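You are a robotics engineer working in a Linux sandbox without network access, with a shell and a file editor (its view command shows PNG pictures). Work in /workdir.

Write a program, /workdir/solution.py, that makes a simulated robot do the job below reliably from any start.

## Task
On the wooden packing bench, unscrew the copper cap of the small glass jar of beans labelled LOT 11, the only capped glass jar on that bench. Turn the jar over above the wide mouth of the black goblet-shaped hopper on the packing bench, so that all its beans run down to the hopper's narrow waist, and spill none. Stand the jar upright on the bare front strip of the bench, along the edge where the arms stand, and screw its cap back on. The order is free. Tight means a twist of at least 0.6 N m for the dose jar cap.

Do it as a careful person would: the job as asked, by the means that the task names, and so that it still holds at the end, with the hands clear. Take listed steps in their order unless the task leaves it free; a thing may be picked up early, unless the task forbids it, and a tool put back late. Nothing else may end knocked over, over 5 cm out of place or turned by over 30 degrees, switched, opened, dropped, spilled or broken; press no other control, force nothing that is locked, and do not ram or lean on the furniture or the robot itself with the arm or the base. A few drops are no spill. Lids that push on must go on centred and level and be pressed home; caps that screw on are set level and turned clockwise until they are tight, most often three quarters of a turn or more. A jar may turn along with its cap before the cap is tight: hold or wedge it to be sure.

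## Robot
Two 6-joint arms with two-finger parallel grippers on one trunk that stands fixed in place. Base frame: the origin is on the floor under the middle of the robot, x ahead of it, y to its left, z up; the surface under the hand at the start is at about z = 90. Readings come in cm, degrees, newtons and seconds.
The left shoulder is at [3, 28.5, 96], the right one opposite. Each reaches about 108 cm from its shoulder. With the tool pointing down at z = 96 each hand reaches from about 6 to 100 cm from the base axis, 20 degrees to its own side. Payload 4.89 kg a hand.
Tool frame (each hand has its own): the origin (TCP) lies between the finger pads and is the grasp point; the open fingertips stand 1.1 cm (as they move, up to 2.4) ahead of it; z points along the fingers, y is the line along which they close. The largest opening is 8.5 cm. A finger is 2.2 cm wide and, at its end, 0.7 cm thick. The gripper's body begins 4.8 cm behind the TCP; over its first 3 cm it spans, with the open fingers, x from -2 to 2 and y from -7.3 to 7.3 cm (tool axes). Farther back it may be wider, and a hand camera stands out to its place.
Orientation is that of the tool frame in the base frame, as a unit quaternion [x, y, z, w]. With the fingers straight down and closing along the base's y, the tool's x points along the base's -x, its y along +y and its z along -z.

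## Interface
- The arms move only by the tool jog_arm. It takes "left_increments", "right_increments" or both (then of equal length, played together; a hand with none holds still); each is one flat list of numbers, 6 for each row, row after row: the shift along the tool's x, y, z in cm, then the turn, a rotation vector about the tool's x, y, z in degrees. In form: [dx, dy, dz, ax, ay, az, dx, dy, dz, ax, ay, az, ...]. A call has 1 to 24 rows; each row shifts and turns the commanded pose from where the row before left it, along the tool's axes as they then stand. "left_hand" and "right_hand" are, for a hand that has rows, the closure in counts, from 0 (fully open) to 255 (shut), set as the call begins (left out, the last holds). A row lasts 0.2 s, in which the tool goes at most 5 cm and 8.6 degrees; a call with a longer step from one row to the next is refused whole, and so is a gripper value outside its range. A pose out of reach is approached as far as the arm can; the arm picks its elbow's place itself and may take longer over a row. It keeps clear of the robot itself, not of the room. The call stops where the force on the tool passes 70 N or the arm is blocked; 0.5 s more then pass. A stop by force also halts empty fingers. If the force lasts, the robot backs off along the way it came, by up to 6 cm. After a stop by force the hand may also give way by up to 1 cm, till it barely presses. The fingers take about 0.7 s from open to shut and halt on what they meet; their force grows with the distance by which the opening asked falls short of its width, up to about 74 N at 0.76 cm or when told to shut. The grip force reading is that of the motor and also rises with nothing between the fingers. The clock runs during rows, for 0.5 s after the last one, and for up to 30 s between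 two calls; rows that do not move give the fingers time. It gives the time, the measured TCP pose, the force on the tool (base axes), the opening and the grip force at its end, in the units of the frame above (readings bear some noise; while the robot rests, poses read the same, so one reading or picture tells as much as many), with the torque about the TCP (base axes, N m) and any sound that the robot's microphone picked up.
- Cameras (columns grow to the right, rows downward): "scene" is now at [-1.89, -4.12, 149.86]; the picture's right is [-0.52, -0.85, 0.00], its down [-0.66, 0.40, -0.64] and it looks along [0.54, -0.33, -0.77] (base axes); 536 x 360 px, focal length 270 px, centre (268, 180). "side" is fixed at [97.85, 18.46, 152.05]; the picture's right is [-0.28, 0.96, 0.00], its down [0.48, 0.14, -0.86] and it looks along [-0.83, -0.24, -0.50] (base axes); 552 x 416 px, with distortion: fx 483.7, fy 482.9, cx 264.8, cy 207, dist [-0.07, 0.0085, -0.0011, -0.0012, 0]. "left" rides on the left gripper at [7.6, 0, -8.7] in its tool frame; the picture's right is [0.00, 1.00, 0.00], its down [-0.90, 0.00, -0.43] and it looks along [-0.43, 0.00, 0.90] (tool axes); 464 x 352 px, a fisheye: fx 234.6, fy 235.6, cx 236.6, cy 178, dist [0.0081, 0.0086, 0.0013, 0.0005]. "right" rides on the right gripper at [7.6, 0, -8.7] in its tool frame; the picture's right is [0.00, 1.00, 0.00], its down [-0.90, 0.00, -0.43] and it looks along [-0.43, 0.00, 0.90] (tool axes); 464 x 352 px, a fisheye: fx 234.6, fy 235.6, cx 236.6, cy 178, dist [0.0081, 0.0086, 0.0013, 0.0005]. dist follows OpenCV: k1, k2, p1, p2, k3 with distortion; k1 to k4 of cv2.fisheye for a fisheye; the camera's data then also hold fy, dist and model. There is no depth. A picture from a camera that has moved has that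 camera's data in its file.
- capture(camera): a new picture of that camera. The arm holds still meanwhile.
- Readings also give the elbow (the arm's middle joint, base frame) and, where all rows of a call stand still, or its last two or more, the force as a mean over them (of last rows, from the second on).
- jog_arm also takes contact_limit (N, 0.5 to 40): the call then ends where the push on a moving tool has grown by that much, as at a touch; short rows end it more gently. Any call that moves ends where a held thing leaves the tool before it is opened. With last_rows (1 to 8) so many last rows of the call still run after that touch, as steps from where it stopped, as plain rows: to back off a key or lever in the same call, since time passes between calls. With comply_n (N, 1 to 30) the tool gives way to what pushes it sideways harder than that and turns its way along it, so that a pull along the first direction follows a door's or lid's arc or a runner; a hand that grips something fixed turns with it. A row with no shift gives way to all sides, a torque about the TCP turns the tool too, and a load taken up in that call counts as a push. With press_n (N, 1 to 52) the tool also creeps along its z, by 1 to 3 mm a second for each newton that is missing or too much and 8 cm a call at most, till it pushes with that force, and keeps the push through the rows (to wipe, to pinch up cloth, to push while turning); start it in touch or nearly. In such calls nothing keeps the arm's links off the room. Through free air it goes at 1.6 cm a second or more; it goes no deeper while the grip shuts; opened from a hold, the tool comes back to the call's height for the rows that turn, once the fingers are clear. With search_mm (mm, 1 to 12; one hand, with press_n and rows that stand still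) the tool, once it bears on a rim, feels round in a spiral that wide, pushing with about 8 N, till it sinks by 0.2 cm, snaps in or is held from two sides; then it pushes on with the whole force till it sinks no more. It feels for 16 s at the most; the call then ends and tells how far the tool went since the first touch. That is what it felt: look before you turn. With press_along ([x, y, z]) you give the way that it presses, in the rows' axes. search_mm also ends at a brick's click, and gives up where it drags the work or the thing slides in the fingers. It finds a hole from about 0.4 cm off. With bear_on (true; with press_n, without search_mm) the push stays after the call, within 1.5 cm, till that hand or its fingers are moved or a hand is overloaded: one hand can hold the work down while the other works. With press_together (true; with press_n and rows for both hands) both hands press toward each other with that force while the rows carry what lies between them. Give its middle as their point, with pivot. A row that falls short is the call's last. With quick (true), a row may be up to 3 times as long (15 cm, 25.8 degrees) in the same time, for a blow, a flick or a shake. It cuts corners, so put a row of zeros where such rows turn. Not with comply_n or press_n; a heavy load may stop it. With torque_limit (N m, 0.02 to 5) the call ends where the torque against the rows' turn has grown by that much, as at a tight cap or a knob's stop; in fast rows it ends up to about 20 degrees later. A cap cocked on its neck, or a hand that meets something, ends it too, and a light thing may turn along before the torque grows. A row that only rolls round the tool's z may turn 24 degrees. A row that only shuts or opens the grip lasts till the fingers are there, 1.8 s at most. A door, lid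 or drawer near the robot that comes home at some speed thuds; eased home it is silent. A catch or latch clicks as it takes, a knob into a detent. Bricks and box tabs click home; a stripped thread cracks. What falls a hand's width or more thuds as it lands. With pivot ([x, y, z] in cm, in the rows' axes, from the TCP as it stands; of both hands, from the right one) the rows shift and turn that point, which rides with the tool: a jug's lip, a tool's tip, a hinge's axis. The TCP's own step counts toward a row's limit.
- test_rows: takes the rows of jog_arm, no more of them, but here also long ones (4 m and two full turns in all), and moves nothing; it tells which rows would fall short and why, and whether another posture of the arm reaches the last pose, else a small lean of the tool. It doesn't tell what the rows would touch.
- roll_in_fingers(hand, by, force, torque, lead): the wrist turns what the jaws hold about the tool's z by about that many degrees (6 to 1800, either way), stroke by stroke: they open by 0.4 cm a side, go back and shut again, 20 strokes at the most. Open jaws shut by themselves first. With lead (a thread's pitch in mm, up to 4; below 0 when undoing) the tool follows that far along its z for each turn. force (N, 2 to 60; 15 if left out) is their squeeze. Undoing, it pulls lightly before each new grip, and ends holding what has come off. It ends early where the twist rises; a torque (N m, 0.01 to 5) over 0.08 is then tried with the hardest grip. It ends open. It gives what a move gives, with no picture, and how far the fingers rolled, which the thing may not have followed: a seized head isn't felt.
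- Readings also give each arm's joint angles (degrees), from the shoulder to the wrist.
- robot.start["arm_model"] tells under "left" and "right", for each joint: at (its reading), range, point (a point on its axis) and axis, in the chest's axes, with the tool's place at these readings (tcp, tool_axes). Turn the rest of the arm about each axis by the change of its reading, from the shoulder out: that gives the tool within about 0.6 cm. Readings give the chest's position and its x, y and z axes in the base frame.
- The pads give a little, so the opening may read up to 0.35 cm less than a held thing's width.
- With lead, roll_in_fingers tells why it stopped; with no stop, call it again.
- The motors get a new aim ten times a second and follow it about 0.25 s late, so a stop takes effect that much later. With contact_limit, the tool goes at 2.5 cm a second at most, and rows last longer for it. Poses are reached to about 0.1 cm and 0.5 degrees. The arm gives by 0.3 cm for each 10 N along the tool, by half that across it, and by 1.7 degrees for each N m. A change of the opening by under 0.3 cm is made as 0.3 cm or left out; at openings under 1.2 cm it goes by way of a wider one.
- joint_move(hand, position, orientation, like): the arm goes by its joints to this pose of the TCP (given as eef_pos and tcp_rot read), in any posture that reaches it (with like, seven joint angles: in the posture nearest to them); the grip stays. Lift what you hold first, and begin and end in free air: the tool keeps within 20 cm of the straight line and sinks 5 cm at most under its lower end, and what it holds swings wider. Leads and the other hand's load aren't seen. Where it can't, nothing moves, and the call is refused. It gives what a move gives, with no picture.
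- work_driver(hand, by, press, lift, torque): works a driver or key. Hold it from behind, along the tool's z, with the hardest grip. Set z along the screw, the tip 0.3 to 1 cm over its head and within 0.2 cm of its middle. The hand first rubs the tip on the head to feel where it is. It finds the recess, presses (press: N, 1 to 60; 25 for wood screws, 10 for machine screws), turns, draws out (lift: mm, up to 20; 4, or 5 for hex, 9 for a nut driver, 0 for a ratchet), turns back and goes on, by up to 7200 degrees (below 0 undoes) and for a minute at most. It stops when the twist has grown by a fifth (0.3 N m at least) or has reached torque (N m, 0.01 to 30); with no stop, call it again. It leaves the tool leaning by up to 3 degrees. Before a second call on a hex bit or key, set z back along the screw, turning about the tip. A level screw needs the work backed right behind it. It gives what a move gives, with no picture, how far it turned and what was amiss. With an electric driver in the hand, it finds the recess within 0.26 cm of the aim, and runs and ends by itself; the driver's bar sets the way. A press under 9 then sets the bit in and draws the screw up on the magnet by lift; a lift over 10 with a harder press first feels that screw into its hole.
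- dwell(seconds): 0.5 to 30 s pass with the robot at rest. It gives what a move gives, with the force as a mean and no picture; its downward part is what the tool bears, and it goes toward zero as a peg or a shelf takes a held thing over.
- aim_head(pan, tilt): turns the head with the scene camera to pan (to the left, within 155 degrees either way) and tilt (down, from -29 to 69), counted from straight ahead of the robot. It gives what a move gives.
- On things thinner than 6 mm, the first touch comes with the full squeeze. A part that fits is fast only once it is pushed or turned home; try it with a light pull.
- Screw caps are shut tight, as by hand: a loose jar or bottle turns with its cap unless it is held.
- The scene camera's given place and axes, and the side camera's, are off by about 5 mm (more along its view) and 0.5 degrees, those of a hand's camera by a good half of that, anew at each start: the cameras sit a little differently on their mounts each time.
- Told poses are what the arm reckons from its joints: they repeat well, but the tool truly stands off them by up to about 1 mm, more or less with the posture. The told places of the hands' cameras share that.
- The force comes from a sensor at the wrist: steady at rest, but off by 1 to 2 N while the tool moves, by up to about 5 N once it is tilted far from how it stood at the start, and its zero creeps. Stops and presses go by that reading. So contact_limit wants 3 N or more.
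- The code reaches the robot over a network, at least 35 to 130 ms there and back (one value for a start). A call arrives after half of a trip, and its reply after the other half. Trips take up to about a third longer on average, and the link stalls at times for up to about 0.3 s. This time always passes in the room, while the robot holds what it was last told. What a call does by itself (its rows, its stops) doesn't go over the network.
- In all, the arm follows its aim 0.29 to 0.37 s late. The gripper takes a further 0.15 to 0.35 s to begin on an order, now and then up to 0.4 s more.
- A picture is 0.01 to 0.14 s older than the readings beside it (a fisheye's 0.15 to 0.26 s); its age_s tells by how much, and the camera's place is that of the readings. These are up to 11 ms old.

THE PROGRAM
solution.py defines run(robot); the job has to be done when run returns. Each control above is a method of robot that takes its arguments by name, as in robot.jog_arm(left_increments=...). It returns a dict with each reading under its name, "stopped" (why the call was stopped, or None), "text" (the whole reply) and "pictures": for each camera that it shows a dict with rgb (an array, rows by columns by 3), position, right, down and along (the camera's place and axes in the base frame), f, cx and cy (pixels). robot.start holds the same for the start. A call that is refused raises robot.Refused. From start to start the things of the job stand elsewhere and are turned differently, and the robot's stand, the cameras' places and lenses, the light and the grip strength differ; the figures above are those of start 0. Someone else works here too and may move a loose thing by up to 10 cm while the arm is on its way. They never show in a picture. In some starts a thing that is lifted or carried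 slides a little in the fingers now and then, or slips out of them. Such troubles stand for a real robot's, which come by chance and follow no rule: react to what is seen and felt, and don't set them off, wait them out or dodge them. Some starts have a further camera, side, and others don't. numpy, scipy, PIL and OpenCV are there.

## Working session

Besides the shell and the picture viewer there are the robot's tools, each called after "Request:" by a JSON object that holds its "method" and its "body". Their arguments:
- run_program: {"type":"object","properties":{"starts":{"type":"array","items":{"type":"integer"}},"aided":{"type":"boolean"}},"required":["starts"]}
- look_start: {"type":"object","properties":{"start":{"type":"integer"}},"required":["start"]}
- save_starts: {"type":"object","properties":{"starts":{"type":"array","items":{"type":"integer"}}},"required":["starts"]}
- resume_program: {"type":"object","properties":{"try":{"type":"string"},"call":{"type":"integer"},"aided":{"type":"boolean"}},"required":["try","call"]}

Start 0 reads:
t: 0.0
left_eef_pos: [43.02, 19.94, 126.06]
left_tcp_rot: [0.0, 1.0, 0.0, 0.0]
left_force: [0.0, 0.0, 0.0]
left_torque: [0.0, 0.0, 0.0]
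left_gripper_width: 8.51
left_grip_force: 0.0
left_joint angles: [12.7, -8.5, 0.0, 80.3, 71.8, 90.0, 12.7]
left_elbow: [-0.32, 42.71, 137.99]
right_eef_pos: [36.42, -13.41, 126.15]
right_tcp_rot: [0.002, 1.0, 0.002, -0.001]
right_force: [0.0, 0.0, 0.0]
right_torque: [0.0, 0.0, 0.0]
right_gripper_width: 8.51
right_grip_force: 0.0
right_joint angles: [24.4, -10.3, 0.0, 81.7, 71.4, 89.8, 24.5]
right_elbow: [-1.19, -44.49, 137.82]
chest position: [0.01, 0.0, 96.02]
chest axes: [[1.0, 0.0, 0.0], [0.0, 1.0, 0.0], [0.0, 0.0, 1.0]]
head pan, tilt: [-31.6, 50.6]
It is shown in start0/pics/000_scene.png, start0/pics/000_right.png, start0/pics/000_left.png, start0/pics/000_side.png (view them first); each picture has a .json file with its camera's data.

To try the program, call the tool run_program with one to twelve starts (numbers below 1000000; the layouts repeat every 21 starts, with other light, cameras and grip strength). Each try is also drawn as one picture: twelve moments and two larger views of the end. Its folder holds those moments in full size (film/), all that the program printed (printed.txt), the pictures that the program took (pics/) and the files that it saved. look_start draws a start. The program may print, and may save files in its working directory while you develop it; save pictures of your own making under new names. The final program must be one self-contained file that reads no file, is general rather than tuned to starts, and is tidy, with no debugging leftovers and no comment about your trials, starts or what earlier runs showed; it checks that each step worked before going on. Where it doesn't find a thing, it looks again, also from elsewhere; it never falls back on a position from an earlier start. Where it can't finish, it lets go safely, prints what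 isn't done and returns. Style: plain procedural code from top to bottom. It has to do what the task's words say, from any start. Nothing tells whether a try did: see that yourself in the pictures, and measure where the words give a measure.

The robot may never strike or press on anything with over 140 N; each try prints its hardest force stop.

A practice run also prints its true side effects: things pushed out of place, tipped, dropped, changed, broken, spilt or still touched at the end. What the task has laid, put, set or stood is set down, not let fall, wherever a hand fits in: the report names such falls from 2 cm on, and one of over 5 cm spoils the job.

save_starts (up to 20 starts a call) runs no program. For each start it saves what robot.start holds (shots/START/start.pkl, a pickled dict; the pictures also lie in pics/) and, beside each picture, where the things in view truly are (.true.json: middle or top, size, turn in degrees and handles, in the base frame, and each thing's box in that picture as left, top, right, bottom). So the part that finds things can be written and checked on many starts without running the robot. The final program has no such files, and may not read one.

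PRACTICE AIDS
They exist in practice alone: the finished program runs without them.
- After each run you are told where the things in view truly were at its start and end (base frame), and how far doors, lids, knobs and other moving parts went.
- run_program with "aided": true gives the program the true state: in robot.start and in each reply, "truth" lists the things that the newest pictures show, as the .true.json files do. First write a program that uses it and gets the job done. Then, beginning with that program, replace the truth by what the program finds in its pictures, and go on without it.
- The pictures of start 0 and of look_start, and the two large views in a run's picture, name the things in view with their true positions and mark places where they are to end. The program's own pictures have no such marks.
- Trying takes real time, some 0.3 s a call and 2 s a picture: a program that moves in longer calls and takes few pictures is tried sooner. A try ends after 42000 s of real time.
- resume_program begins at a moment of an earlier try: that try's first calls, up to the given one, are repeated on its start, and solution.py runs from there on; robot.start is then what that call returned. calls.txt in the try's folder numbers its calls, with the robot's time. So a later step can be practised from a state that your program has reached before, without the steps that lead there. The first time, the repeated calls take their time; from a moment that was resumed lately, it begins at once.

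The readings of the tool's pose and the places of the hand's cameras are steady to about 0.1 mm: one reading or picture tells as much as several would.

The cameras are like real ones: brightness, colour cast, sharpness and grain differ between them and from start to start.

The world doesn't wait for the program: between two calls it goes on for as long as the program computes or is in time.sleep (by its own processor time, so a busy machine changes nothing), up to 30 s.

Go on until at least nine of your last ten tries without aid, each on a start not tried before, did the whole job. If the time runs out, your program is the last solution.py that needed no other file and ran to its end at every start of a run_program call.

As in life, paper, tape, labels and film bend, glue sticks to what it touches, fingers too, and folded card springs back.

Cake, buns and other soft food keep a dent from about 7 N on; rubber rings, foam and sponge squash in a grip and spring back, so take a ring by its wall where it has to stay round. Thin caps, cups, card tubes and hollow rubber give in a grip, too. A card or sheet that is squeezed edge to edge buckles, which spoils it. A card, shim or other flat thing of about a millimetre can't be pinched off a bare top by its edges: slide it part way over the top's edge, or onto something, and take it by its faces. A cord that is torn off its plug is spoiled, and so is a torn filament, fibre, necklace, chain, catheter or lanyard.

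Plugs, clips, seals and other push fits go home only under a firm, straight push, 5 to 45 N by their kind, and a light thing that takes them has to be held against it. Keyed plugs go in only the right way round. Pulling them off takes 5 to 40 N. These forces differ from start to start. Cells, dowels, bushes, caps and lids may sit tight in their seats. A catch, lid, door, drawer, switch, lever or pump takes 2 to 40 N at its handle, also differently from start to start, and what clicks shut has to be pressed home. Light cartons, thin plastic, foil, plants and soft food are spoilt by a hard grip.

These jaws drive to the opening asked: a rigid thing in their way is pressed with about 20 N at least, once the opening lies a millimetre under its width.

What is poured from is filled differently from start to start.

```bash
cd /workdir; ls -laR . | head -50; cat start0/pics/*.json; nproc; free -g; python3 -c "import cv2, numpy, scipy; print(cv2.__version__, numpy.__version__, scipy.__version__)"
```

```text
.:
total 16
drwxr-xr-x  4 agent agent 4096 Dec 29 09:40 .
drwxr-xr-x 22 root  root  4096 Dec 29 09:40 ..
drwxr-xr-x  2 agent agent 4096 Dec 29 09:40 pics
drwxr-xr-x  3 agent agent 4096 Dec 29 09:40 start0

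./pics:
total 8
drwxr-xr-x 2 agent agent 4096 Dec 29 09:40 .
drwxr-xr-x 4 agent agent 4096 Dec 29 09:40 ..

./start0:
total 12
drwxr-xr-x 3 agent agent 4096 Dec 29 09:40 .
drwxr-xr-x 4 agent agent 4096 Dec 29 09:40 ..
drwxr-xr-x 2 agent agent 4096 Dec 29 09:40 pics

./start0/pics:
total 1112
drwxr-xr-x 2 agent agent   4096 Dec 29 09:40 .
drwxr-xr-x 3 agent agent   4096 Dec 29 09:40 ..
-rw-r--r-- 1 agent agent    260 Jan  1  1970 000_left.json
-rw-r--r-- 1 agent agent 215660 Jan  1  1970 000_left.png
-rw-r--r-- 1 agent agent    269 Jan  1  1970 000_right.json
-rw-r--r-- 1 agent agent 264169 Jan  1  1970 000_right.png
-rw-r--r-- 1 agent agent    196 Jan  1  1970 000_scene.json
-rw-r--r-- 1 agent agent 333881 Jan  1  1970 000_scene.png
-rw-r--r-- 1 agent agent    274 Jan  1  1970 000_side.json
-rw-r--r-- 1 agent agent 293546 Jan  1  1970 000_side.png
{"position": [35.33, 19.92, 134.7], "right": [0.0, 1.0, -0.0], "down": [0.9029, -0.0001, 0.4299], "along": [0.4299, -0.0, -0.9029], "f": 234.6, "cx": 236.6, "cy": 178.0, "fy": 235.6, "dist": [0.0081, 0.0086, 0.0013, 0.0005], "model": "fisheye", "age_s": 0.213}{"position": [28.81, -13.45, 134.87], "right": [0.0031, 1.0, 0.0033], "down": [0.9032, -0.0042, 0.4293], "along": [0.4293, 0.0016, -0.9032], "f": 234.6, "cx": 236.6, "cy": 178.0, "fy": 235.6, "dist": [0.0081, 0.0086, 0.0013, 0.0005], "model": "fisheye", "age_s": 0.183}{"position": [-1.89, -4.12, 149.86], "right": [-0.5233, -0.8521, 0.0], "down": [-0.658, 0.4041, -0.6354], "along": [0.5414, -0.3325, -0.7722], "f": 269.5, "cx": 268.0, "cy": 180.0, "age_s": 0.071}{"position": [97.85, 18.46, 152.05], "right": [-0.2785, 0.9604, 0.0], "down": [0.4824, 0.1399, -0.8647], "along": [-0.8305, -0.2408, -0.5023], "f": 483.7, "cx": 264.8, "cy": 207.0, "fy": 482.9, "dist": [-0.07, 0.0085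, -0.0011, -0.0012, 0], "model": "radial", "age_s": 0.085}2
               total        used        free      shared  buff/cache   available
Mem:               3           0           3           0           0           3
Swap:              0           0           0
4.12.0 2.3.5 1.16.1
```

View /workdir/start0/pics/000_scene.png

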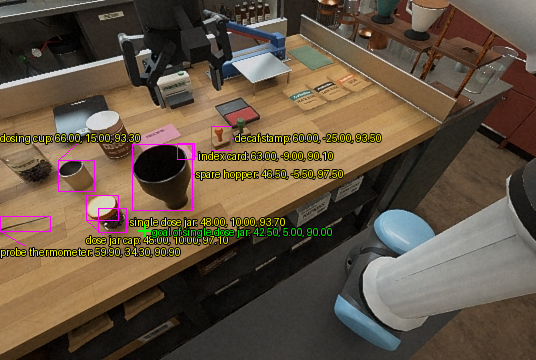

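View /workdir/start0/pics/000_right.png

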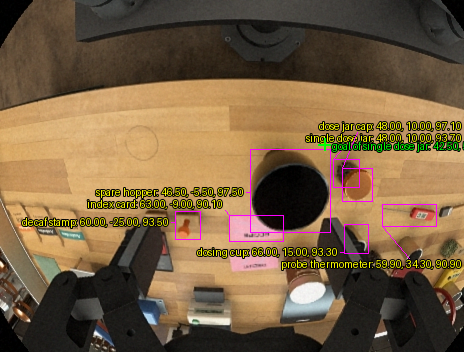

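View /workdir/start0/pics/000_left.png

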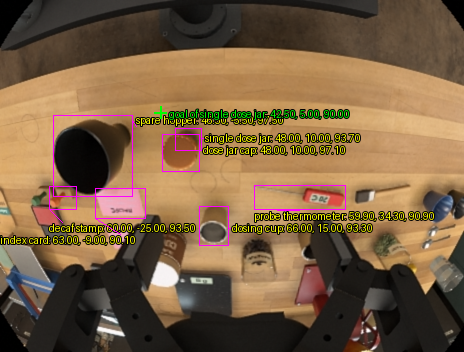

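View /workdir/start0/pics/000_side.png

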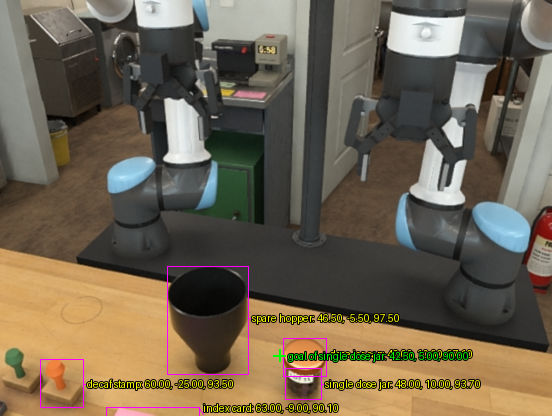

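Request:
{"method": "save_starts", "body": {"starts": [0,1,2,3,4,5,6,7,8,9,10,11,12,13,14,15,16,17,18,19]}}

```text
shots/0: start.pkl, pics/000_scene.true.json, pics/000_right.true.json, pics/000_left.true.json, pics/000_side.true.json
shots/1: start.pkl, pics/000_scene.true.json, pics/000_right.true.json, pics/000_left.true.json, pics/000_side.true.json
shots/2: start.pkl, pics/000_scene.true.json, pics/000_right.true.json, pics/000_left.true.json, pics/000_side.true.json
shots/3: start.pkl, pics/000_scene.true.json, pics/000_right.true.json, pics/000_left.true.json, pics/000_side.true.json
shots/4: start.pkl, pics/000_scene.true.json, pics/000_right.true.json, pics/000_left.true.json, pics/000_side.true.json
shots/5: start.pkl, pics/000_scene.true.json, pics/000_right.true.json, pics/000_left.true.json, pics/000_side.true.json
shots/6: start.pkl, pics/000_scene.true.json, pics/000_right.true.json, pics/000_left.true.json, pics/000_side.true.json
shots/7: start.pkl, pics/000_scene.true.json, pics/000_right.true.json, pics/000_left.true.json, pics/000_side.true.json
shots/8: start.pkl, pics/000_scene.true.json, pics/000_right.true.json, pics/000_left.true.json, pics/000_side.true.json
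shots/9: start.pkl, pics/000_scene.true.json, pics/000_right.true.json, pics/000_left.true.json, pics/000_side.true.json
shots/10: start.pkl, pics/000_scene.true.json, pics/000_right.true.json, pics/000_left.true.json, pics/000_side.true.json
shots/11: start.pkl, pics/000_scene.true.json, pics/000_right.true.json, pics/000_left.true.json, pics/000_side.true.json
shots/12: start.pkl, pics/000_scene.true.json, pics/000_right.true.json, pics/000_left.true.json, pics/000_side.true.json
shots/13: start.pkl, pics/000_scene.true.json, pics/000_right.true.json, pics/000_left.true.json, pics/000_side.true.json
shots/14: start.pkl, pics/000_scene.true.json, pics/000_right.true.json, pics/000_left.true.json, pics/000_side.true.json
shots/15: start.pkl, pics/000_scene.true.json, pics/000_right.true.json, pics/000_left.true.json, pics/000_side.true.json
shots/16: start.pkl, pics/000_scene.true.json, pics/000_right.true.json, pics/000_left.true.json, pics/000_side.true.json
shots/17: start.pkl, pics/000_scene.true.json, pics/000_right.true.json, pics/000_left.true.json, pics/000_side.true.json
shots/18: start.pkl, pics/000_scene.true.json, pics/000_right.true.json, pics/000_left.true.json, pics/000_side.true.json
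shots/19: start.pkl, pics/000_scene.true.json, pics/000_right.true.json, pics/000_left.true.json, pics/000_side.true.json
```

```bash
cd /workdir; ls shots/0 shots/0/pics; cat shots/0/pics/000_scene.true.json; echo; python3 -c "
import pickle
d=pickle.load(open('shots/0/start.pkl','rb'))
for k,v in d.items():
    if k=='pictures':
        for c,p in v.items(): print(c,{a:(b if a!='rgb' else b.shape) for a,b in p.items()})
    else: print(k,':',v)
"
```

```text
shots/0:
pics
start.pkl

shots/0/pics:
000_left.json
000_left.png
000_left.true.json
000_right.json
000_right.png
000_right.true.json
000_scene.json
000_scene.png
000_scene.true.json
000_side.json
000_side.png
000_side.true.json
{"time_s": 0.0, "things": [{"name": "single dose jar", "centre": [48.0, 10.0, 93.7], "size": [5.4, 5.4, 7.5], "yaw": 90.0, "tilt": 0, "foot_top_z": [90.0, 97.5], "box": [98, 208, 126, 232]}, {"name": "spare hopper", "centre": [46.5, -5.5, 97.5], "size": [12.0, 12.0, 15.0], "yaw": 139.0, "tilt": 0, "foot_top_z": [90.0, 105.0], "box": [132, 144, 192, 210]}, {"name": "bench edge", "top": [42.5, 5.0, 90.0], "size": [190.0, 23.0], "yaw": -90.0}, {"name": "dose jar cap", "centre": [48.0, 10.0, 97.1], "size": [6.2, 6.2, 1.4], "yaw": 90.0, "tilt": 0, "foot_top_z": [96.4, 97.8], "box": [86, 195, 118, 220]}, {"name": "dosing cup", "centre": [66.0, 15.0, 93.3], "size": [6.0, 5.7, 6.5], "yaw": -90.0, "tilt": 0, "foot_top_z": [90.0, 96.5], "box": [58, 160, 94, 191]}, {"name": "decaf stamp", "centre": [60.0, -25.0, 93.5], "size": [5.4, 3.2, 7.0], "yaw": -90.0, "tilt": 0, "foot_top_z": [90.0, 97.0], "box": [211, 126, 231, 150]}, {"name": "probe thermometer", "centre": [59.9, 34.3, 90.9], "size": [21.5, 3.2, 1.8], "yaw": -100.0, "tilt": 0, "foot_top_z": [90.0, 91.8], "box": [0, 216, 50, 231]}, {"name": "index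 card", "centre": [63.0, -9.0, 90.1], "size": [12.7, 7.6, 0.2], "yaw": -87.0, "tilt": 0, "foot_top_z": [90.0, 90.2], "box": [177, 143, 194, 159]}]}
stopped : None
text : t: 0.0
left_eef_pos: [43.02, 19.94, 126.06]
left_tcp_rot: [0.0, 1.0, 0.0, 0.0]
left_force: [0.0, 0.0, 0.0]
left_torque: [0.0, 0.0, 0.0]
left_gripper_width: 8.51
left_grip_force: 0.0
left_joint angles: [12.7, -8.5, 0.0, 80.3, 71.8, 90.0, 12.7]
left_elbow: [-0.32, 42.71, 137.99]
right_eef_pos: [36.42, -13.41, 126.15]
right_tcp_rot: [0.002, 1.0, 0.002, -0.001]
right_force: [0.0, 0.0, 0.0]
right_torque: [0.0, 0.0, 0.0]
right_gripper_width: 8.51
right_grip_force: 0.0
right_joint angles: [24.4, -10.3, 0.0, 81.7, 71.4, 89.8, 24.5]
right_elbow: [-1.19, -44.49, 137.82]
chest position: [0.01, 0.0, 96.02]
chest axes: [[1.0, 0.0, 0.0], [0.0, 1.0, 0.0], [0.0, 0.0, 1.0]]
head pan, tilt: [-31.6, 50.6]
t : 0.0
left_eef_pos : [43.02, 19.94, 126.06]
left_tcp_rot : [0.0, 1.0, 0.0, 0.0]
left_force : [0.0, 0.0, 0.0]
left_torque : [0.0, 0.0, 0.0]
left_gripper_width : 8.51
left_grip_force : 0.0
left_joint angles : [12.7, -8.5, 0.0, 80.3, 71.8, 90.0, 12.7]
left_elbow : [-0.32, 42.71, 137.99]
right_eef_pos : [36.42, -13.41, 126.15]
right_tcp_rot : [0.002, 1.0, 0.002, -0.001]
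right_force : [0.0, 0.0, 0.0]
right_torque : [0.0, 0.0, 0.0]
right_gripper_width : 8.51
right_grip_force : 0.0
right_joint angles : [24.4, -10.3, 0.0, 81.7, 71.4, 89.8, 24.5]
right_elbow : [-1.19, -44.49, 137.82]
chest position : [0.01, 0.0, 96.02]
chest axes : [[1.0, 0.0, 0.0], [0.0, 1.0, 0.0], [0.0, 0.0, 1.0]]
head pan, tilt : [-31.6, 50.6]
scene {'position': array([ -1.89,  -4.12, 149.86]), 'right': array([-0.5233, -0.8521,  0.    ]), 'down': array([-0.658 ,  0.4041, -0.6354]), 'along': array([ 0.5414, -0.3325, -0.7722]), 'f': 269.5, 'cx': 268.0, 'cy': 180.0, 'age_s': 0.071, 'rgb': (360, 536, 3)}
right {'position': array([ 28.81, -13.45, 134.87]), 'right': array([0.0031, 1.    , 0.0033]), 'down': array([ 0.9032, -0.0042,  0.4293]), 'along': array([ 0.4293,  0.0016, -0.9032]), 'f': 234.6, 'cx': 236.6, 'cy': 178.0, 'fy': 235.6, 'dist': array([0.0081, 0.0086, 0.0013, 0.0005]), 'model': 'fisheye', 'age_s': 0.183, 'rgb': (352, 464, 3)}
left {'position': array([ 35.33,  19.92, 134.7 ]), 'right': array([ 0.,  1., -0.]), 'down': array([ 9.029e-01, -1.000e-04,  4.299e-01]), 'along': array([ 0.4299, -0.    , -0.9029]), 'f': 234.6, 'cx': 236.6, 'cy': 178.0, 'fy': 235.6, 'dist': array([0.0081, 0.0086, 0.0013, 0.0005]), 'model': 'fisheye', 'age_s': 0.213, 'rgb': (352, 464, 3)}
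side {'position': array([ 97.85,  18.46, 152.05]), 'right': array([-0.2785,  0.9604,  0.    ]), 'down': array([ 0.4824,  0.1399, -0.8647]), 'along': array([-0.8305, -0.2408, -0.5023]), 'f': 483.7, 'cx': 264.8, 'cy': 207.0, 'fy': 482.9, 'dist': array([-0.07  ,  0.0085, -0.0011, -0.0012,  0.    ]), 'model': 'radial', 'age_s': 0.085, 'rgb': (416, 552, 3)}
arm_model : {'left': {'at': [12.67, -8.48, 0.0, 80.28, 71.79, 90.0, 12.7], 'range': [[-170.0, 170.0], [-95.0, 112.0], [0.0, 0.0], [2.0, 164.0], [-66.0, 273.0], [-170.0, 170.0], [-175.0, 175.0]], 'point': [[6.0, 42.0, 0.0], [2.97, 28.54, 0.0], [2.97, 28.54, 0.0], [-0.27, 42.69, 42.04], [36.06, 34.52, 54.28], [33.27, 22.13, 54.28], [43.03, 19.94, 44.28]], 'axis': [[0.0, 0.0, -1.0], [0.2194, 0.9756, 0.0], [0.0, 0.0, 0.0], [0.2194, 0.9756, 0.0], [-0.2194, -0.9756, 0.0], [0.9756, -0.2194, -0.0002], [0.0002, 0.0, 1.0]], 'slides': [False, False, False, False, False, False, False], 'tcp': [43.03, 19.94, 30.07], 'tool_axes': [[-1.0, -0.0004, 0.0002], [-0.0004, 1.0, 0.0], [-0.0002, 0.0, -1.0]]}, 'right': {'at': [24.39, -10.33, 0.0, 81.67, 71.36, 89.82, 24.55], 'range': [[-170.0, 170.0], [-95.0, 112.0], [0.0, 0.0], [2.0, 164.0], [-66.0, 273.0], [-170.0, 170.0], [-175.0, 175.0]], 'point': [[6.0, -42.0, 0.0], [0.3, -29.43, 0.0], [0.3, -29.43, 0.0], [-1.23, -44.51, 41.81], [32.59, -29.17, 54.35], [27.35, -17.6, 54.35], [36.45, -13.44, 44.36]], 'axis': [[0.0, 0.0, 1.0], [-0.413, 0.9107, 0.0], [0.0, 0.0, 0.0], [-0.413, 0.9107, 0.0], [0.413, -0.9107, 0.0], [-0.9107, -0.413, -0.0004], [-0.001, 0.0031, -1.0]], 'slides': [False, False, False, False, False, False, False], 'tcp': [36.43, -13.4, 30.15], 'tool_axes': [[-1.0, 0.0027, 0.001], [0.0027, 1.0, 0.0031], [-0.001, 0.0031, -1.0]]}}
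```

Request:
{"method": "save_starts", "body": {"starts": [20,21,22,23,24,25,26,27,28,29,30,31,32,33,34,35,36,37,38,39]}}

```text
shots/20: start.pkl, pics/000_scene.true.json, pics/000_right.true.json, pics/000_left.true.json, pics/000_side.true.json
shots/21: start.pkl, pics/000_scene.true.json, pics/000_right.true.json, pics/000_left.true.json, pics/000_side.true.json
shots/22: start.pkl, pics/000_scene.true.json, pics/000_right.true.json, pics/000_left.true.json, pics/000_side.true.json
shots/23: start.pkl, pics/000_scene.true.json, pics/000_right.true.json, pics/000_left.true.json, pics/000_side.true.json
shots/24: start.pkl, pics/000_scene.true.json, pics/000_right.true.json, pics/000_left.true.json, pics/000_side.true.json
shots/25: start.pkl, pics/000_scene.true.json, pics/000_right.true.json, pics/000_left.true.json, pics/000_side.true.json
shots/26: start.pkl, pics/000_scene.true.json, pics/000_right.true.json, pics/000_left.true.json, pics/000_side.true.json
shots/27: start.pkl, pics/000_scene.true.json, pics/000_right.true.json, pics/000_left.true.json, pics/000_side.true.json
shots/28: start.pkl, pics/000_scene.true.json, pics/000_right.true.json, pics/000_left.true.json, pics/000_side.true.json
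shots/29: start.pkl, pics/000_scene.true.json, pics/000_right.true.json, pics/000_left.true.json, pics/000_side.true.json
shots/30: start.pkl, pics/000_scene.true.json, pics/000_right.true.json, pics/000_left.true.json, pics/000_side.true.json
shots/31: start.pkl, pics/000_scene.true.json, pics/000_right.true.json, pics/000_left.true.json, pics/000_side.true.json
shots/32: start.pkl, pics/000_scene.true.json, pics/000_right.true.json, pics/000_left.true.json, pics/000_side.true.json
shots/33: start.pkl, pics/000_scene.true.json, pics/000_right.true.json, pics/000_left.true.json, pics/000_side.true.json
shots/34: start.pkl, pics/000_scene.true.json, pics/000_right.true.json, pics/000_left.true.json, pics/000_side.true.json
start 35: the simulator could not run this start; take another
shots/36: start.pkl, pics/000_scene.true.json, pics/000_right.true.json, pics/000_left.true.json, pics/000_side.true.json
shots/37: start.pkl, pics/000_scene.true.json, pics/000_right.true.json, pics/000_left.true.json, pics/000_side.true.json
shots/38: start.pkl, pics/000_scene.true.json, pics/000_right.true.json, pics/000_left.true.json, pics/000_side.true.json
shots/39: start.pkl, pics/000_scene.true.json, pics/000_right.true.json, pics/000_left.true.json, pics/000_side.true.json
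```

```bash
cd /workdir; cat > tab.py <<'E'
import pickle,json,glob,os,sys
for s in sorted(int(x) for x in os.listdir('shots')):
    d=pickle.load(open(f'shots/{s}/start.pkl','rb'))
    T={}
    for f in glob.glob(f'shots/{s}/pics/*.true.json'):
        for t in json.load(open(f))['things']: T[t['name']]=t
    j=T.get('single dose jar',{});h=T.get('spare hopper',{});b=T.get('bench edge',{});c=T.get('dose jar cap',{})
    print(s,'jar',j.get('centre'),j.get('size'),j.get('yaw'),'cap',c.get('size'),c.get('foot_top_z'),c.get('yaw'),'hop',h.get('centre'),h.get('size'),'edge',b.get('top'),b.get('size'),b.get('yaw'),'side' in d['pictures'],d['left_eef_pos'],d['right_eef_pos'],d['head pan, tilt'],d['chest position'])
E
python3 tab.py
```

```text
0 jar [48.0, 10.0, 93.7] [5.4, 5.4, 7.5] 90.0 cap [6.2, 6.2, 1.4] [96.4, 97.8] 90.0 hop [46.5, -5.5, 97.5] [12.0, 12.0, 15.0] edge [42.5, 5.0, 90.0] [190.0, 23.0] -90.0 True [43.02, 19.94, 126.06] [36.42, -13.41, 126.15] [-31.6, 50.6] [0.01, 0.0, 96.02]
1 jar [43.0, 10.0, 93.7] [5.4, 5.4, 7.5] 90.0 cap [6.2, 6.2, 1.4] [96.4, 97.8] 90.0 hop [43.0, -13.2, 97.5] [12.0, 12.0, 15.0] edge [37.5, 5.0, 90.0] [190.0, 23.0] -90.0 True [33.73, 19.08, 130.83] [36.97, -11.83, 129.2] [-37.9, 42.5] [-0.01, 0.01, 95.99]
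2 jar [48.0, 10.0, 93.7] [5.4, 5.4, 7.5] 90.0 cap [6.2, 6.2, 1.4] [96.4, 97.8] 90.0 hop [40.9, -19.3, 97.5] [12.0, 12.0, 15.0] edge [42.5, 5.0, 90.0] [190.0, 23.0] -90.0 True [35.63, 15.27, 129.74] [36.88, -11.94, 126.15] [-31.7, 54.9] [-0.01, 0.01, 95.99]
3 jar [48.0, 10.0, 93.7] [5.4, 5.4, 7.5] 90.0 cap [6.2, 6.2, 1.4] [96.4, 97.8] 90.0 hop [47.4, -29.0, 97.5] [12.0, 12.0, 15.0] edge [42.5, 5.0, 90.0] [190.0, 23.0] -90.0 True [34.9, 17.0, 128.83] [43.46, -18.92, 126.1] [-28.6, 47.8] [-0.01, 0.01, 96.0]
4 jar [43.0, 10.0, 93.7] [5.4, 5.4, 7.5] 90.0 cap [6.2, 6.2, 1.4] [96.4, 97.8] 90.0 hop [43.8, -3.5, 97.5] [12.0, 12.0, 15.0] edge [37.5, 5.0, 90.0] [190.0, 23.0] -90.0 True [41.91, 22.08, 126.13] [37.94, -7.97, 131.63] [-28.5, 61.1] [0.01, 0.02, 95.98]
5 jar [48.0, 15.0, 93.7] [5.4, 5.4, 7.5] 90.0 cap [6.2, 6.2, 1.4] [96.4, 97.8] 90.0 hop [37.0, -0.7, 97.5] [12.0, 12.0, 15.0] edge [42.5, 10.0, 90.0] [190.0, 23.0] -90.0 True [38.64, 27.57, 130.11] [38.66, -3.66, 126.12] [-24.7, 49.4] [0.0, 0.01, 96.0]
6 jar [53.0, 10.0, 93.7] [5.4, 5.4, 7.5] 90.0 cap [6.2, 6.2, 1.4] [96.4, 97.8] 90.0 hop [52.8, -31.4, 97.5] [12.0, 12.0, 15.0] edge [47.5, 5.0, 90.0] [190.0, 23.0] -90.0 True [43.24, 19.56, 126.05] [44.14, -17.31, 126.06] [-33.7, 49.7] [0.02, 0.01, 95.99]
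7 jar [53.0, 10.0, 93.7] [5.4, 5.4, 7.5] 90.0 cap [6.2, 6.2, 1.4] [96.4, 97.8] 90.0 hop [50.2, -24.9, 97.5] [12.0, 12.0, 15.0] edge [47.5, 5.0, 90.0] [190.0, 23.0] -90.0 True [34.14, 18.41, 131.69] [36.43, -13.37, 126.06] [-25.7, 52.9] [0.0, 0.02, 96.0]
8 jar [48.0, 15.0, 93.7] [5.4, 5.4, 7.5] 90.0 cap [6.2, 6.2, 1.4] [96.4, 97.8] 90.0 hop [45.8, -1.3, 97.5] [12.0, 12.0, 15.0] edge [42.5, 10.0, 90.0] [190.0, 23.0] -90.0 True [33.09, 20.21, 130.33] [37.4, -10.33, 126.06] [-30.7, 60.8] [0.0, 0.01, 95.99]
9 jar [48.0, 10.0, 93.7] [5.4, 5.4, 7.5] 90.0 cap [6.2, 6.2, 1.4] [96.4, 97.8] 90.0 hop [37.3, -8.9, 97.5] [12.0, 12.0, 15.0] edge [42.5, 5.0, 90.0] [190.0, 23.0] -90.0 True [48.23, 28.6, 126.09] [37.42, -10.31, 132.63] [-34.5, 63.3] [-0.01, -0.01, 96.0]
10 jar [48.0, 10.0, 93.7] [5.4, 5.4, 7.5] 90.0 cap [6.2, 6.2, 1.4] [96.4, 97.8] 90.0 hop [49.6, -24.0, 97.5] [12.0, 12.0, 15.0] edge [42.5, 5.0, 90.0] [190.0, 23.0] -90.0 True [34.93, 16.92, 130.31] [36.7, -12.63, 130.69] [-26.5, 53.0] [-0.01, 0.01, 95.98]
11 jar [48.0, 5.0, 93.7] [5.4, 5.4, 7.5] 90.0 cap [6.2, 6.2, 1.4] [96.4, 97.8] 90.0 hop [39.0, -13.1, 97.5] [12.0, 12.0, 15.0] edge [42.5, 0.0, 90.0] [190.0, 23.0] -90.0 True [36.49, 13.23, 126.1] [41.85, -22.36, 128.46] [-7.2, 41.4] [-0.0, -0.01, 96.0]
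12 jar [43.0, 5.0, 93.7] [5.4, 5.4, 7.5] 90.0 cap [6.2, 6.2, 1.4] [96.4, 97.8] 90.0 hop [44.0, -15.4, 97.5] [12.0, 12.0, 15.0] edge [37.5, 0.0, 90.0] [190.0, 23.0] -90.0 True [36.64, 12.79, 126.09] [35.34, -16.0, 132.95] [-1.7, 57.6] [0.01, -0.02, 96.0]
13 jar [53.0, 10.0, 93.7] [5.4, 5.4, 7.5] 90.0 cap [6.2, 6.2, 1.4] [96.4, 97.8] 90.0 hop [41.2, -22.1, 97.5] [12.0, 12.0, 15.0] edge [47.5, 5.0, 90.0] [190.0, 23.0] -90.0 True [35.69, 15.29, 130.12] [42.82, -20.41, 126.1] [-31.0, 47.6] [0.0, -0.0, 96.0]
14 jar [53.0, 15.0, 93.7] [5.4, 5.4, 7.5] 90.0 cap [6.2, 6.2, 1.4] [96.4, 97.8] 90.0 hop [43.5, -27.8, 97.5] [12.0, 12.0, 15.0] edge [47.5, 10.0, 90.0] [190.0, 23.0] -90.0 True [31.87, 22.12, 134.8] [37.36, -10.47, 129.85] [-19.6, 41.3] [-0.01, -0.0, 95.99]
15 jar [48.0, 10.0, 93.7] [5.4, 5.4, 7.5] 90.0 cap [6.2, 6.2, 1.4] [96.4, 97.8] 90.0 hop [38.6, -19.2, 97.5] [12.0, 12.0, 15.0] edge [42.5, 5.0, 90.0] [190.0, 23.0] -90.0 True [33.67, 19.3, 132.2] [36.85, -12.14, 126.09] [-32.4, 49.6] [-0.01, 0.0, 95.98]
16 jar [53.0, 5.0, 93.7] [5.4, 5.4, 7.5] 90.0 cap [6.2, 6.2, 1.4] [96.4, 97.8] 90.0 hop [55.0, -31.3, 97.5] [12.0, 12.0, 15.0] edge [47.5, 0.0, 90.0] [190.0, 23.0] -90.0 True [35.29, 16.14, 133.3] [35.3, -16.11, 132.61] [-24.5, 40.1] [-0.01, 0.0, 95.99]
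17 jar [48.0, 5.0, 93.7] [5.4, 5.4, 7.5] 90.0 cap [6.2, 6.2, 1.4] [96.4, 97.8] 90.0 hop [44.5, -9.5, 97.5] [12.0, 12.0, 15.0] edge [42.5, 0.0, 90.0] [190.0, 23.0] -90.0 True [36.22, 13.95, 126.12] [34.98, -16.86, 131.17] [-23.0, 50.1] [-0.01, -0.02, 96.01]
18 jar [53.0, 5.0, 93.7] [5.4, 5.4, 7.5] 90.0 cap [6.2, 6.2, 1.4] [96.4, 97.8] 90.0 hop [43.6, -13.6, 97.5] [12.0, 12.0, 15.0] edge [47.5, 0.0, 90.0] [190.0, 23.0] -90.0 True [36.29, 13.72, 126.12] [37.09, -11.42, 132.04] [-3.0, 51.7] [-0.0, -0.01, 95.98]
19 jar [53.0, 15.0, 93.7] [5.4, 5.4, 7.5] 90.0 cap [6.2, 6.2, 1.4] [96.4, 97.8] 90.0 hop [44.3, -6.9, 97.5] [12.0, 12.0, 15.0] edge [47.5, 10.0, 90.0] [190.0, 23.0] -90.0 True [38.34, 27.91, 133.97] [37.09, -11.16, 126.15] [-26.3, 43.5] [-0.0, 0.0, 95.99]
20 jar [48.0, 10.0, 93.7] [5.4, 5.4, 7.5] 90.0 cap [6.2, 6.2, 1.4] [96.4, 97.8] 90.0 hop [43.3, -6.6, 97.5] [12.0, 12.0, 15.0] edge [42.5, 5.0, 90.0] [190.0, 23.0] -90.0 True [42.37, 21.34, 126.09] [37.99, -7.99, 126.09] [-28.8, 57.9] [-0.0, -0.01, 96.01]
21 jar [48.0, 10.0, 93.7] [5.4, 5.4, 7.5] 90.0 cap [6.2, 6.2, 1.4] [96.4, 97.8] 90.0 hop [46.5, -5.5, 97.5] [12.0, 12.0, 15.0] edge [42.5, 5.0, 90.0] [190.0, 23.0] -90.0 True [41.34, 23.23, 126.05] [38.01, -7.73, 126.11] [-33.3, 43.4] [0.01, -0.01, 96.0]
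22 jar [43.0, 10.0, 93.7] [5.4, 5.4, 7.5] 90.0 cap [6.2, 6.2, 1.4] [96.4, 97.8] 90.0 hop [43.0, -13.2, 97.5] [12.0, 12.0, 15.0] edge [37.5, 5.0, 90.0] [190.0, 23.0] -90.0 True [35.11, 16.49, 132.79] [36.39, -13.41, 126.09] [-34.8, 48.8] [-0.0, -0.01, 95.99]
23 jar [48.0, 10.0, 93.7] [5.4, 5.4, 7.5] 90.0 cap [6.2, 6.2, 1.4] [96.4, 97.8] 90.0 hop [40.9, -19.3, 97.5] [12.0, 12.0, 15.0] edge [42.5, 5.0, 90.0] [190.0, 23.0] -90.0 True [33.74, 19.26, 130.24] [35.9, -14.7, 129.24] [-28.9, 55.1] [-0.02, 0.01, 95.99]
24 jar [48.0, 10.0, 93.7] [5.4, 5.4, 7.5] 90.0 cap [6.2, 6.2, 1.4] [96.4, 97.8] 90.0 hop [47.4, -29.0, 97.5] [12.0, 12.0, 15.0] edge [42.5, 5.0, 90.0] [190.0, 23.0] -90.0 True [42.88, 20.17, 126.15] [36.57, -12.93, 133.39] [-23.9, 54.7] [0.01, 0.01, 95.99]
25 jar [43.0, 10.0, 93.7] [5.4, 5.4, 7.5] 90.0 cap [6.2, 6.2, 1.4] [96.4, 97.8] 90.0 hop [43.8, -3.5, 97.5] [12.0, 12.0, 15.0] edge [37.5, 5.0, 90.0] [190.0, 23.0] -90.0 True [45.62, 32.5, 126.17] [36.91, -12.08, 128.8] [-27.2, 48.4] [-0.0, 0.01, 96.0]
26 jar [48.0, 15.0, 93.7] [5.4, 5.4, 7.5] 90.0 cap [6.2, 6.2, 1.4] [96.4, 97.8] 90.0 hop [37.0, -0.7, 97.5] [12.0, 12.0, 15.0] edge [42.5, 10.0, 90.0] [190.0, 23.0] -90.0 True [32.08, 21.82, 133.02] [38.71, -2.94, 126.1] [-25.0, 49.2] [0.01, -0.0, 96.0]
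27 jar [53.0, 10.0, 93.7] [5.4, 5.4, 7.5] 90.0 cap [6.2, 6.2, 1.4] [96.4, 97.8] 90.0 hop [52.8, -31.4, 97.5] [12.0, 12.0, 15.0] edge [47.5, 5.0, 90.0] [190.0, 23.0] -90.0 True [35.72, 15.16, 133.11] [36.11, -14.23, 130.33] [-25.5, 38.8] [-0.01, 0.0, 96.0]
28 jar [53.0, 10.0, 93.7] [5.4, 5.4, 7.5] 90.0 cap [6.2, 6.2, 1.4] [96.4, 97.8] 90.0 hop [50.2, -24.9, 97.5] [12.0, 12.0, 15.0] edge [47.5, 5.0, 90.0] [190.0, 23.0] -90.0 True [41.8, 22.41, 126.02] [35.79, -14.95, 129.37] [-26.3, 44.6] [0.01, 0.0, 95.99]
29 jar [48.0, 15.0, 93.7] [5.4, 5.4, 7.5] 90.0 cap [6.2, 6.2, 1.4] [96.4, 97.8] 90.0 hop [45.8, -1.3, 97.5] [12.0, 12.0, 15.0] edge [42.5, 10.0, 90.0] [190.0, 23.0] -90.0 True [37.03, 29.64, 131.63] [38.19, -7.02, 130.53] [-23.7, 41.1] [0.01, 0.0, 96.0]
30 jar [48.0, 10.0, 93.7] [5.4, 5.4, 7.5] 90.0 cap [6.2, 6.2, 1.4] [96.4, 97.8] 90.0 hop [37.3, -8.9, 97.5] [12.0, 12.0, 15.0] edge [42.5, 5.0, 90.0] [190.0, 23.0] -90.0 True [34.92, 16.95, 128.46] [36.38, -13.51, 133.1] [-25.7, 58.9] [-0.0, 0.01, 95.99]
31 jar [48.0, 10.0, 93.7] [5.4, 5.4, 7.5] 90.0 cap [6.2, 6.2, 1.4] [96.4, 97.8] 90.0 hop [49.6, -24.0, 97.5] [12.0, 12.0, 15.0] edge [42.5, 5.0, 90.0] [190.0, 23.0] -90.0 True [35.02, 16.72, 130.21] [36.5, -13.22, 126.01] [-30.6, 41.0] [-0.01, 0.01, 95.98]
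32 jar [48.0, 5.0, 93.7] [5.4, 5.4, 7.5] 90.0 cap [6.2, 6.2, 1.4] [96.4, 97.8] 90.0 hop [39.0, -13.1, 97.5] [12.0, 12.0, 15.0] edge [42.5, 0.0, 90.0] [190.0, 23.0] -90.0 True [36.7, 12.56, 126.09] [43.45, -18.89, 126.1] [3.2, 55.8] [0.01, 0.0, 96.01]
33 jar [43.0, 5.0, 93.7] [5.4, 5.4, 7.5] 90.0 cap [6.2, 6.2, 1.4] [96.4, 97.8] 90.0 hop [44.0, -15.4, 97.5] [12.0, 12.0, 15.0] edge [37.5, 0.0, 90.0] [190.0, 23.0] -90.0 True [43.25, 19.5, 126.11] [41.87, -22.25, 126.06] [-26.7, 47.2] [-0.0, -0.02, 96.0]
34 jar [53.0, 10.0, 93.7] [5.4, 5.4, 7.5] 90.0 cap [6.2, 6.2, 1.4] [96.4, 97.8] 90.0 hop [41.2, -22.1, 97.5] [12.0, 12.0, 15.0] edge [47.5, 5.0, 90.0] [190.0, 23.0] -90.0 True [43.4, 19.12, 126.09] [37.1, -11.36, 130.75] [-27.9, 48.3] [0.02, 0.01, 96.01]
36 jar [48.0, 10.0, 93.7] [5.4, 5.4, 7.5] 90.0 cap [6.2, 6.2, 1.4] [96.4, 97.8] 90.0 hop [38.6, -19.2, 97.5] [12.0, 12.0, 15.0] edge [42.5, 5.0, 90.0] [190.0, 23.0] -90.0 True [36.01, 14.23, 130.77] [36.87, -12.08, 128.54] [-32.8, 55.3] [-0.01, 0.0, 96.0]
37 jar [53.0, 5.0, 93.7] [5.4, 5.4, 7.5] 90.0 cap [6.2, 6.2, 1.4] [96.4, 97.8] 90.0 hop [55.0, -31.3, 97.5] [12.0, 12.0, 15.0] edge [47.5, 0.0, 90.0] [190.0, 23.0] -90.0 True [37.35, 10.63, 126.11] [43.45, -18.96, 125.99] [-19.4, 33.7] [-0.02, 0.01, 95.98]
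38 jar [48.0, 5.0, 93.7] [5.4, 5.4, 7.5] 90.0 cap [6.2, 6.2, 1.4] [96.4, 97.8] 90.0 hop [44.5, -9.5, 97.5] [12.0, 12.0, 15.0] edge [42.5, 0.0, 90.0] [190.0, 23.0] -90.0 True [42.08, 21.86, 126.06] [36.26, -13.94, 126.05] [-12.5, 49.8] [0.0, -0.0, 95.99]
39 jar [53.0, 5.0, 93.7] [5.4, 5.4, 7.5] 90.0 cap [6.2, 6.2, 1.4] [96.4, 97.8] 90.0 hop [43.6, -13.6, 97.5] [12.0, 12.0, 15.0] edge [47.5, 0.0, 90.0] [190.0, 23.0] -90.0 True [34.17, 18.45, 131.14] [36.8, -12.28, 132.98] [5.6, 43.3] [0.02, 0.01, 96.0]
```

```bash
cd /workdir; mkdir -p v; cat > mont.py <<'E'
import pickle,sys,numpy as np,cv2
cam=sys.argv[1]; ss=[int(x) for x in sys.argv[3:]]
ims=[]
for s in ss:
    d=pickle.load(open(f'shots/{s}/start.pkl','rb'))
    im=np.ascontiguousarray(d['pictures'][cam]['rgb'][:,:,::-1]); cv2.putText(im,str(s),(5,20),0,0.7,(0,255,255),2); ims.append(im)
while len(ims)%3: ims.append(ims[0]*0)
cv2.imwrite(sys.argv[2],np.vstack([np.hstack(ims[i:i+3]) for i in range(0,len(ims),3)]))
E
python3 mont.py left v/a.png 1 2 3 4 5 6 7 8 9; python3 mont.py scene v/b.png 1 2 3 4 5 11 12 16 18; python3 mont.py side v/c.png 1 2 3 4 5 6
```

```text
(no output)
```

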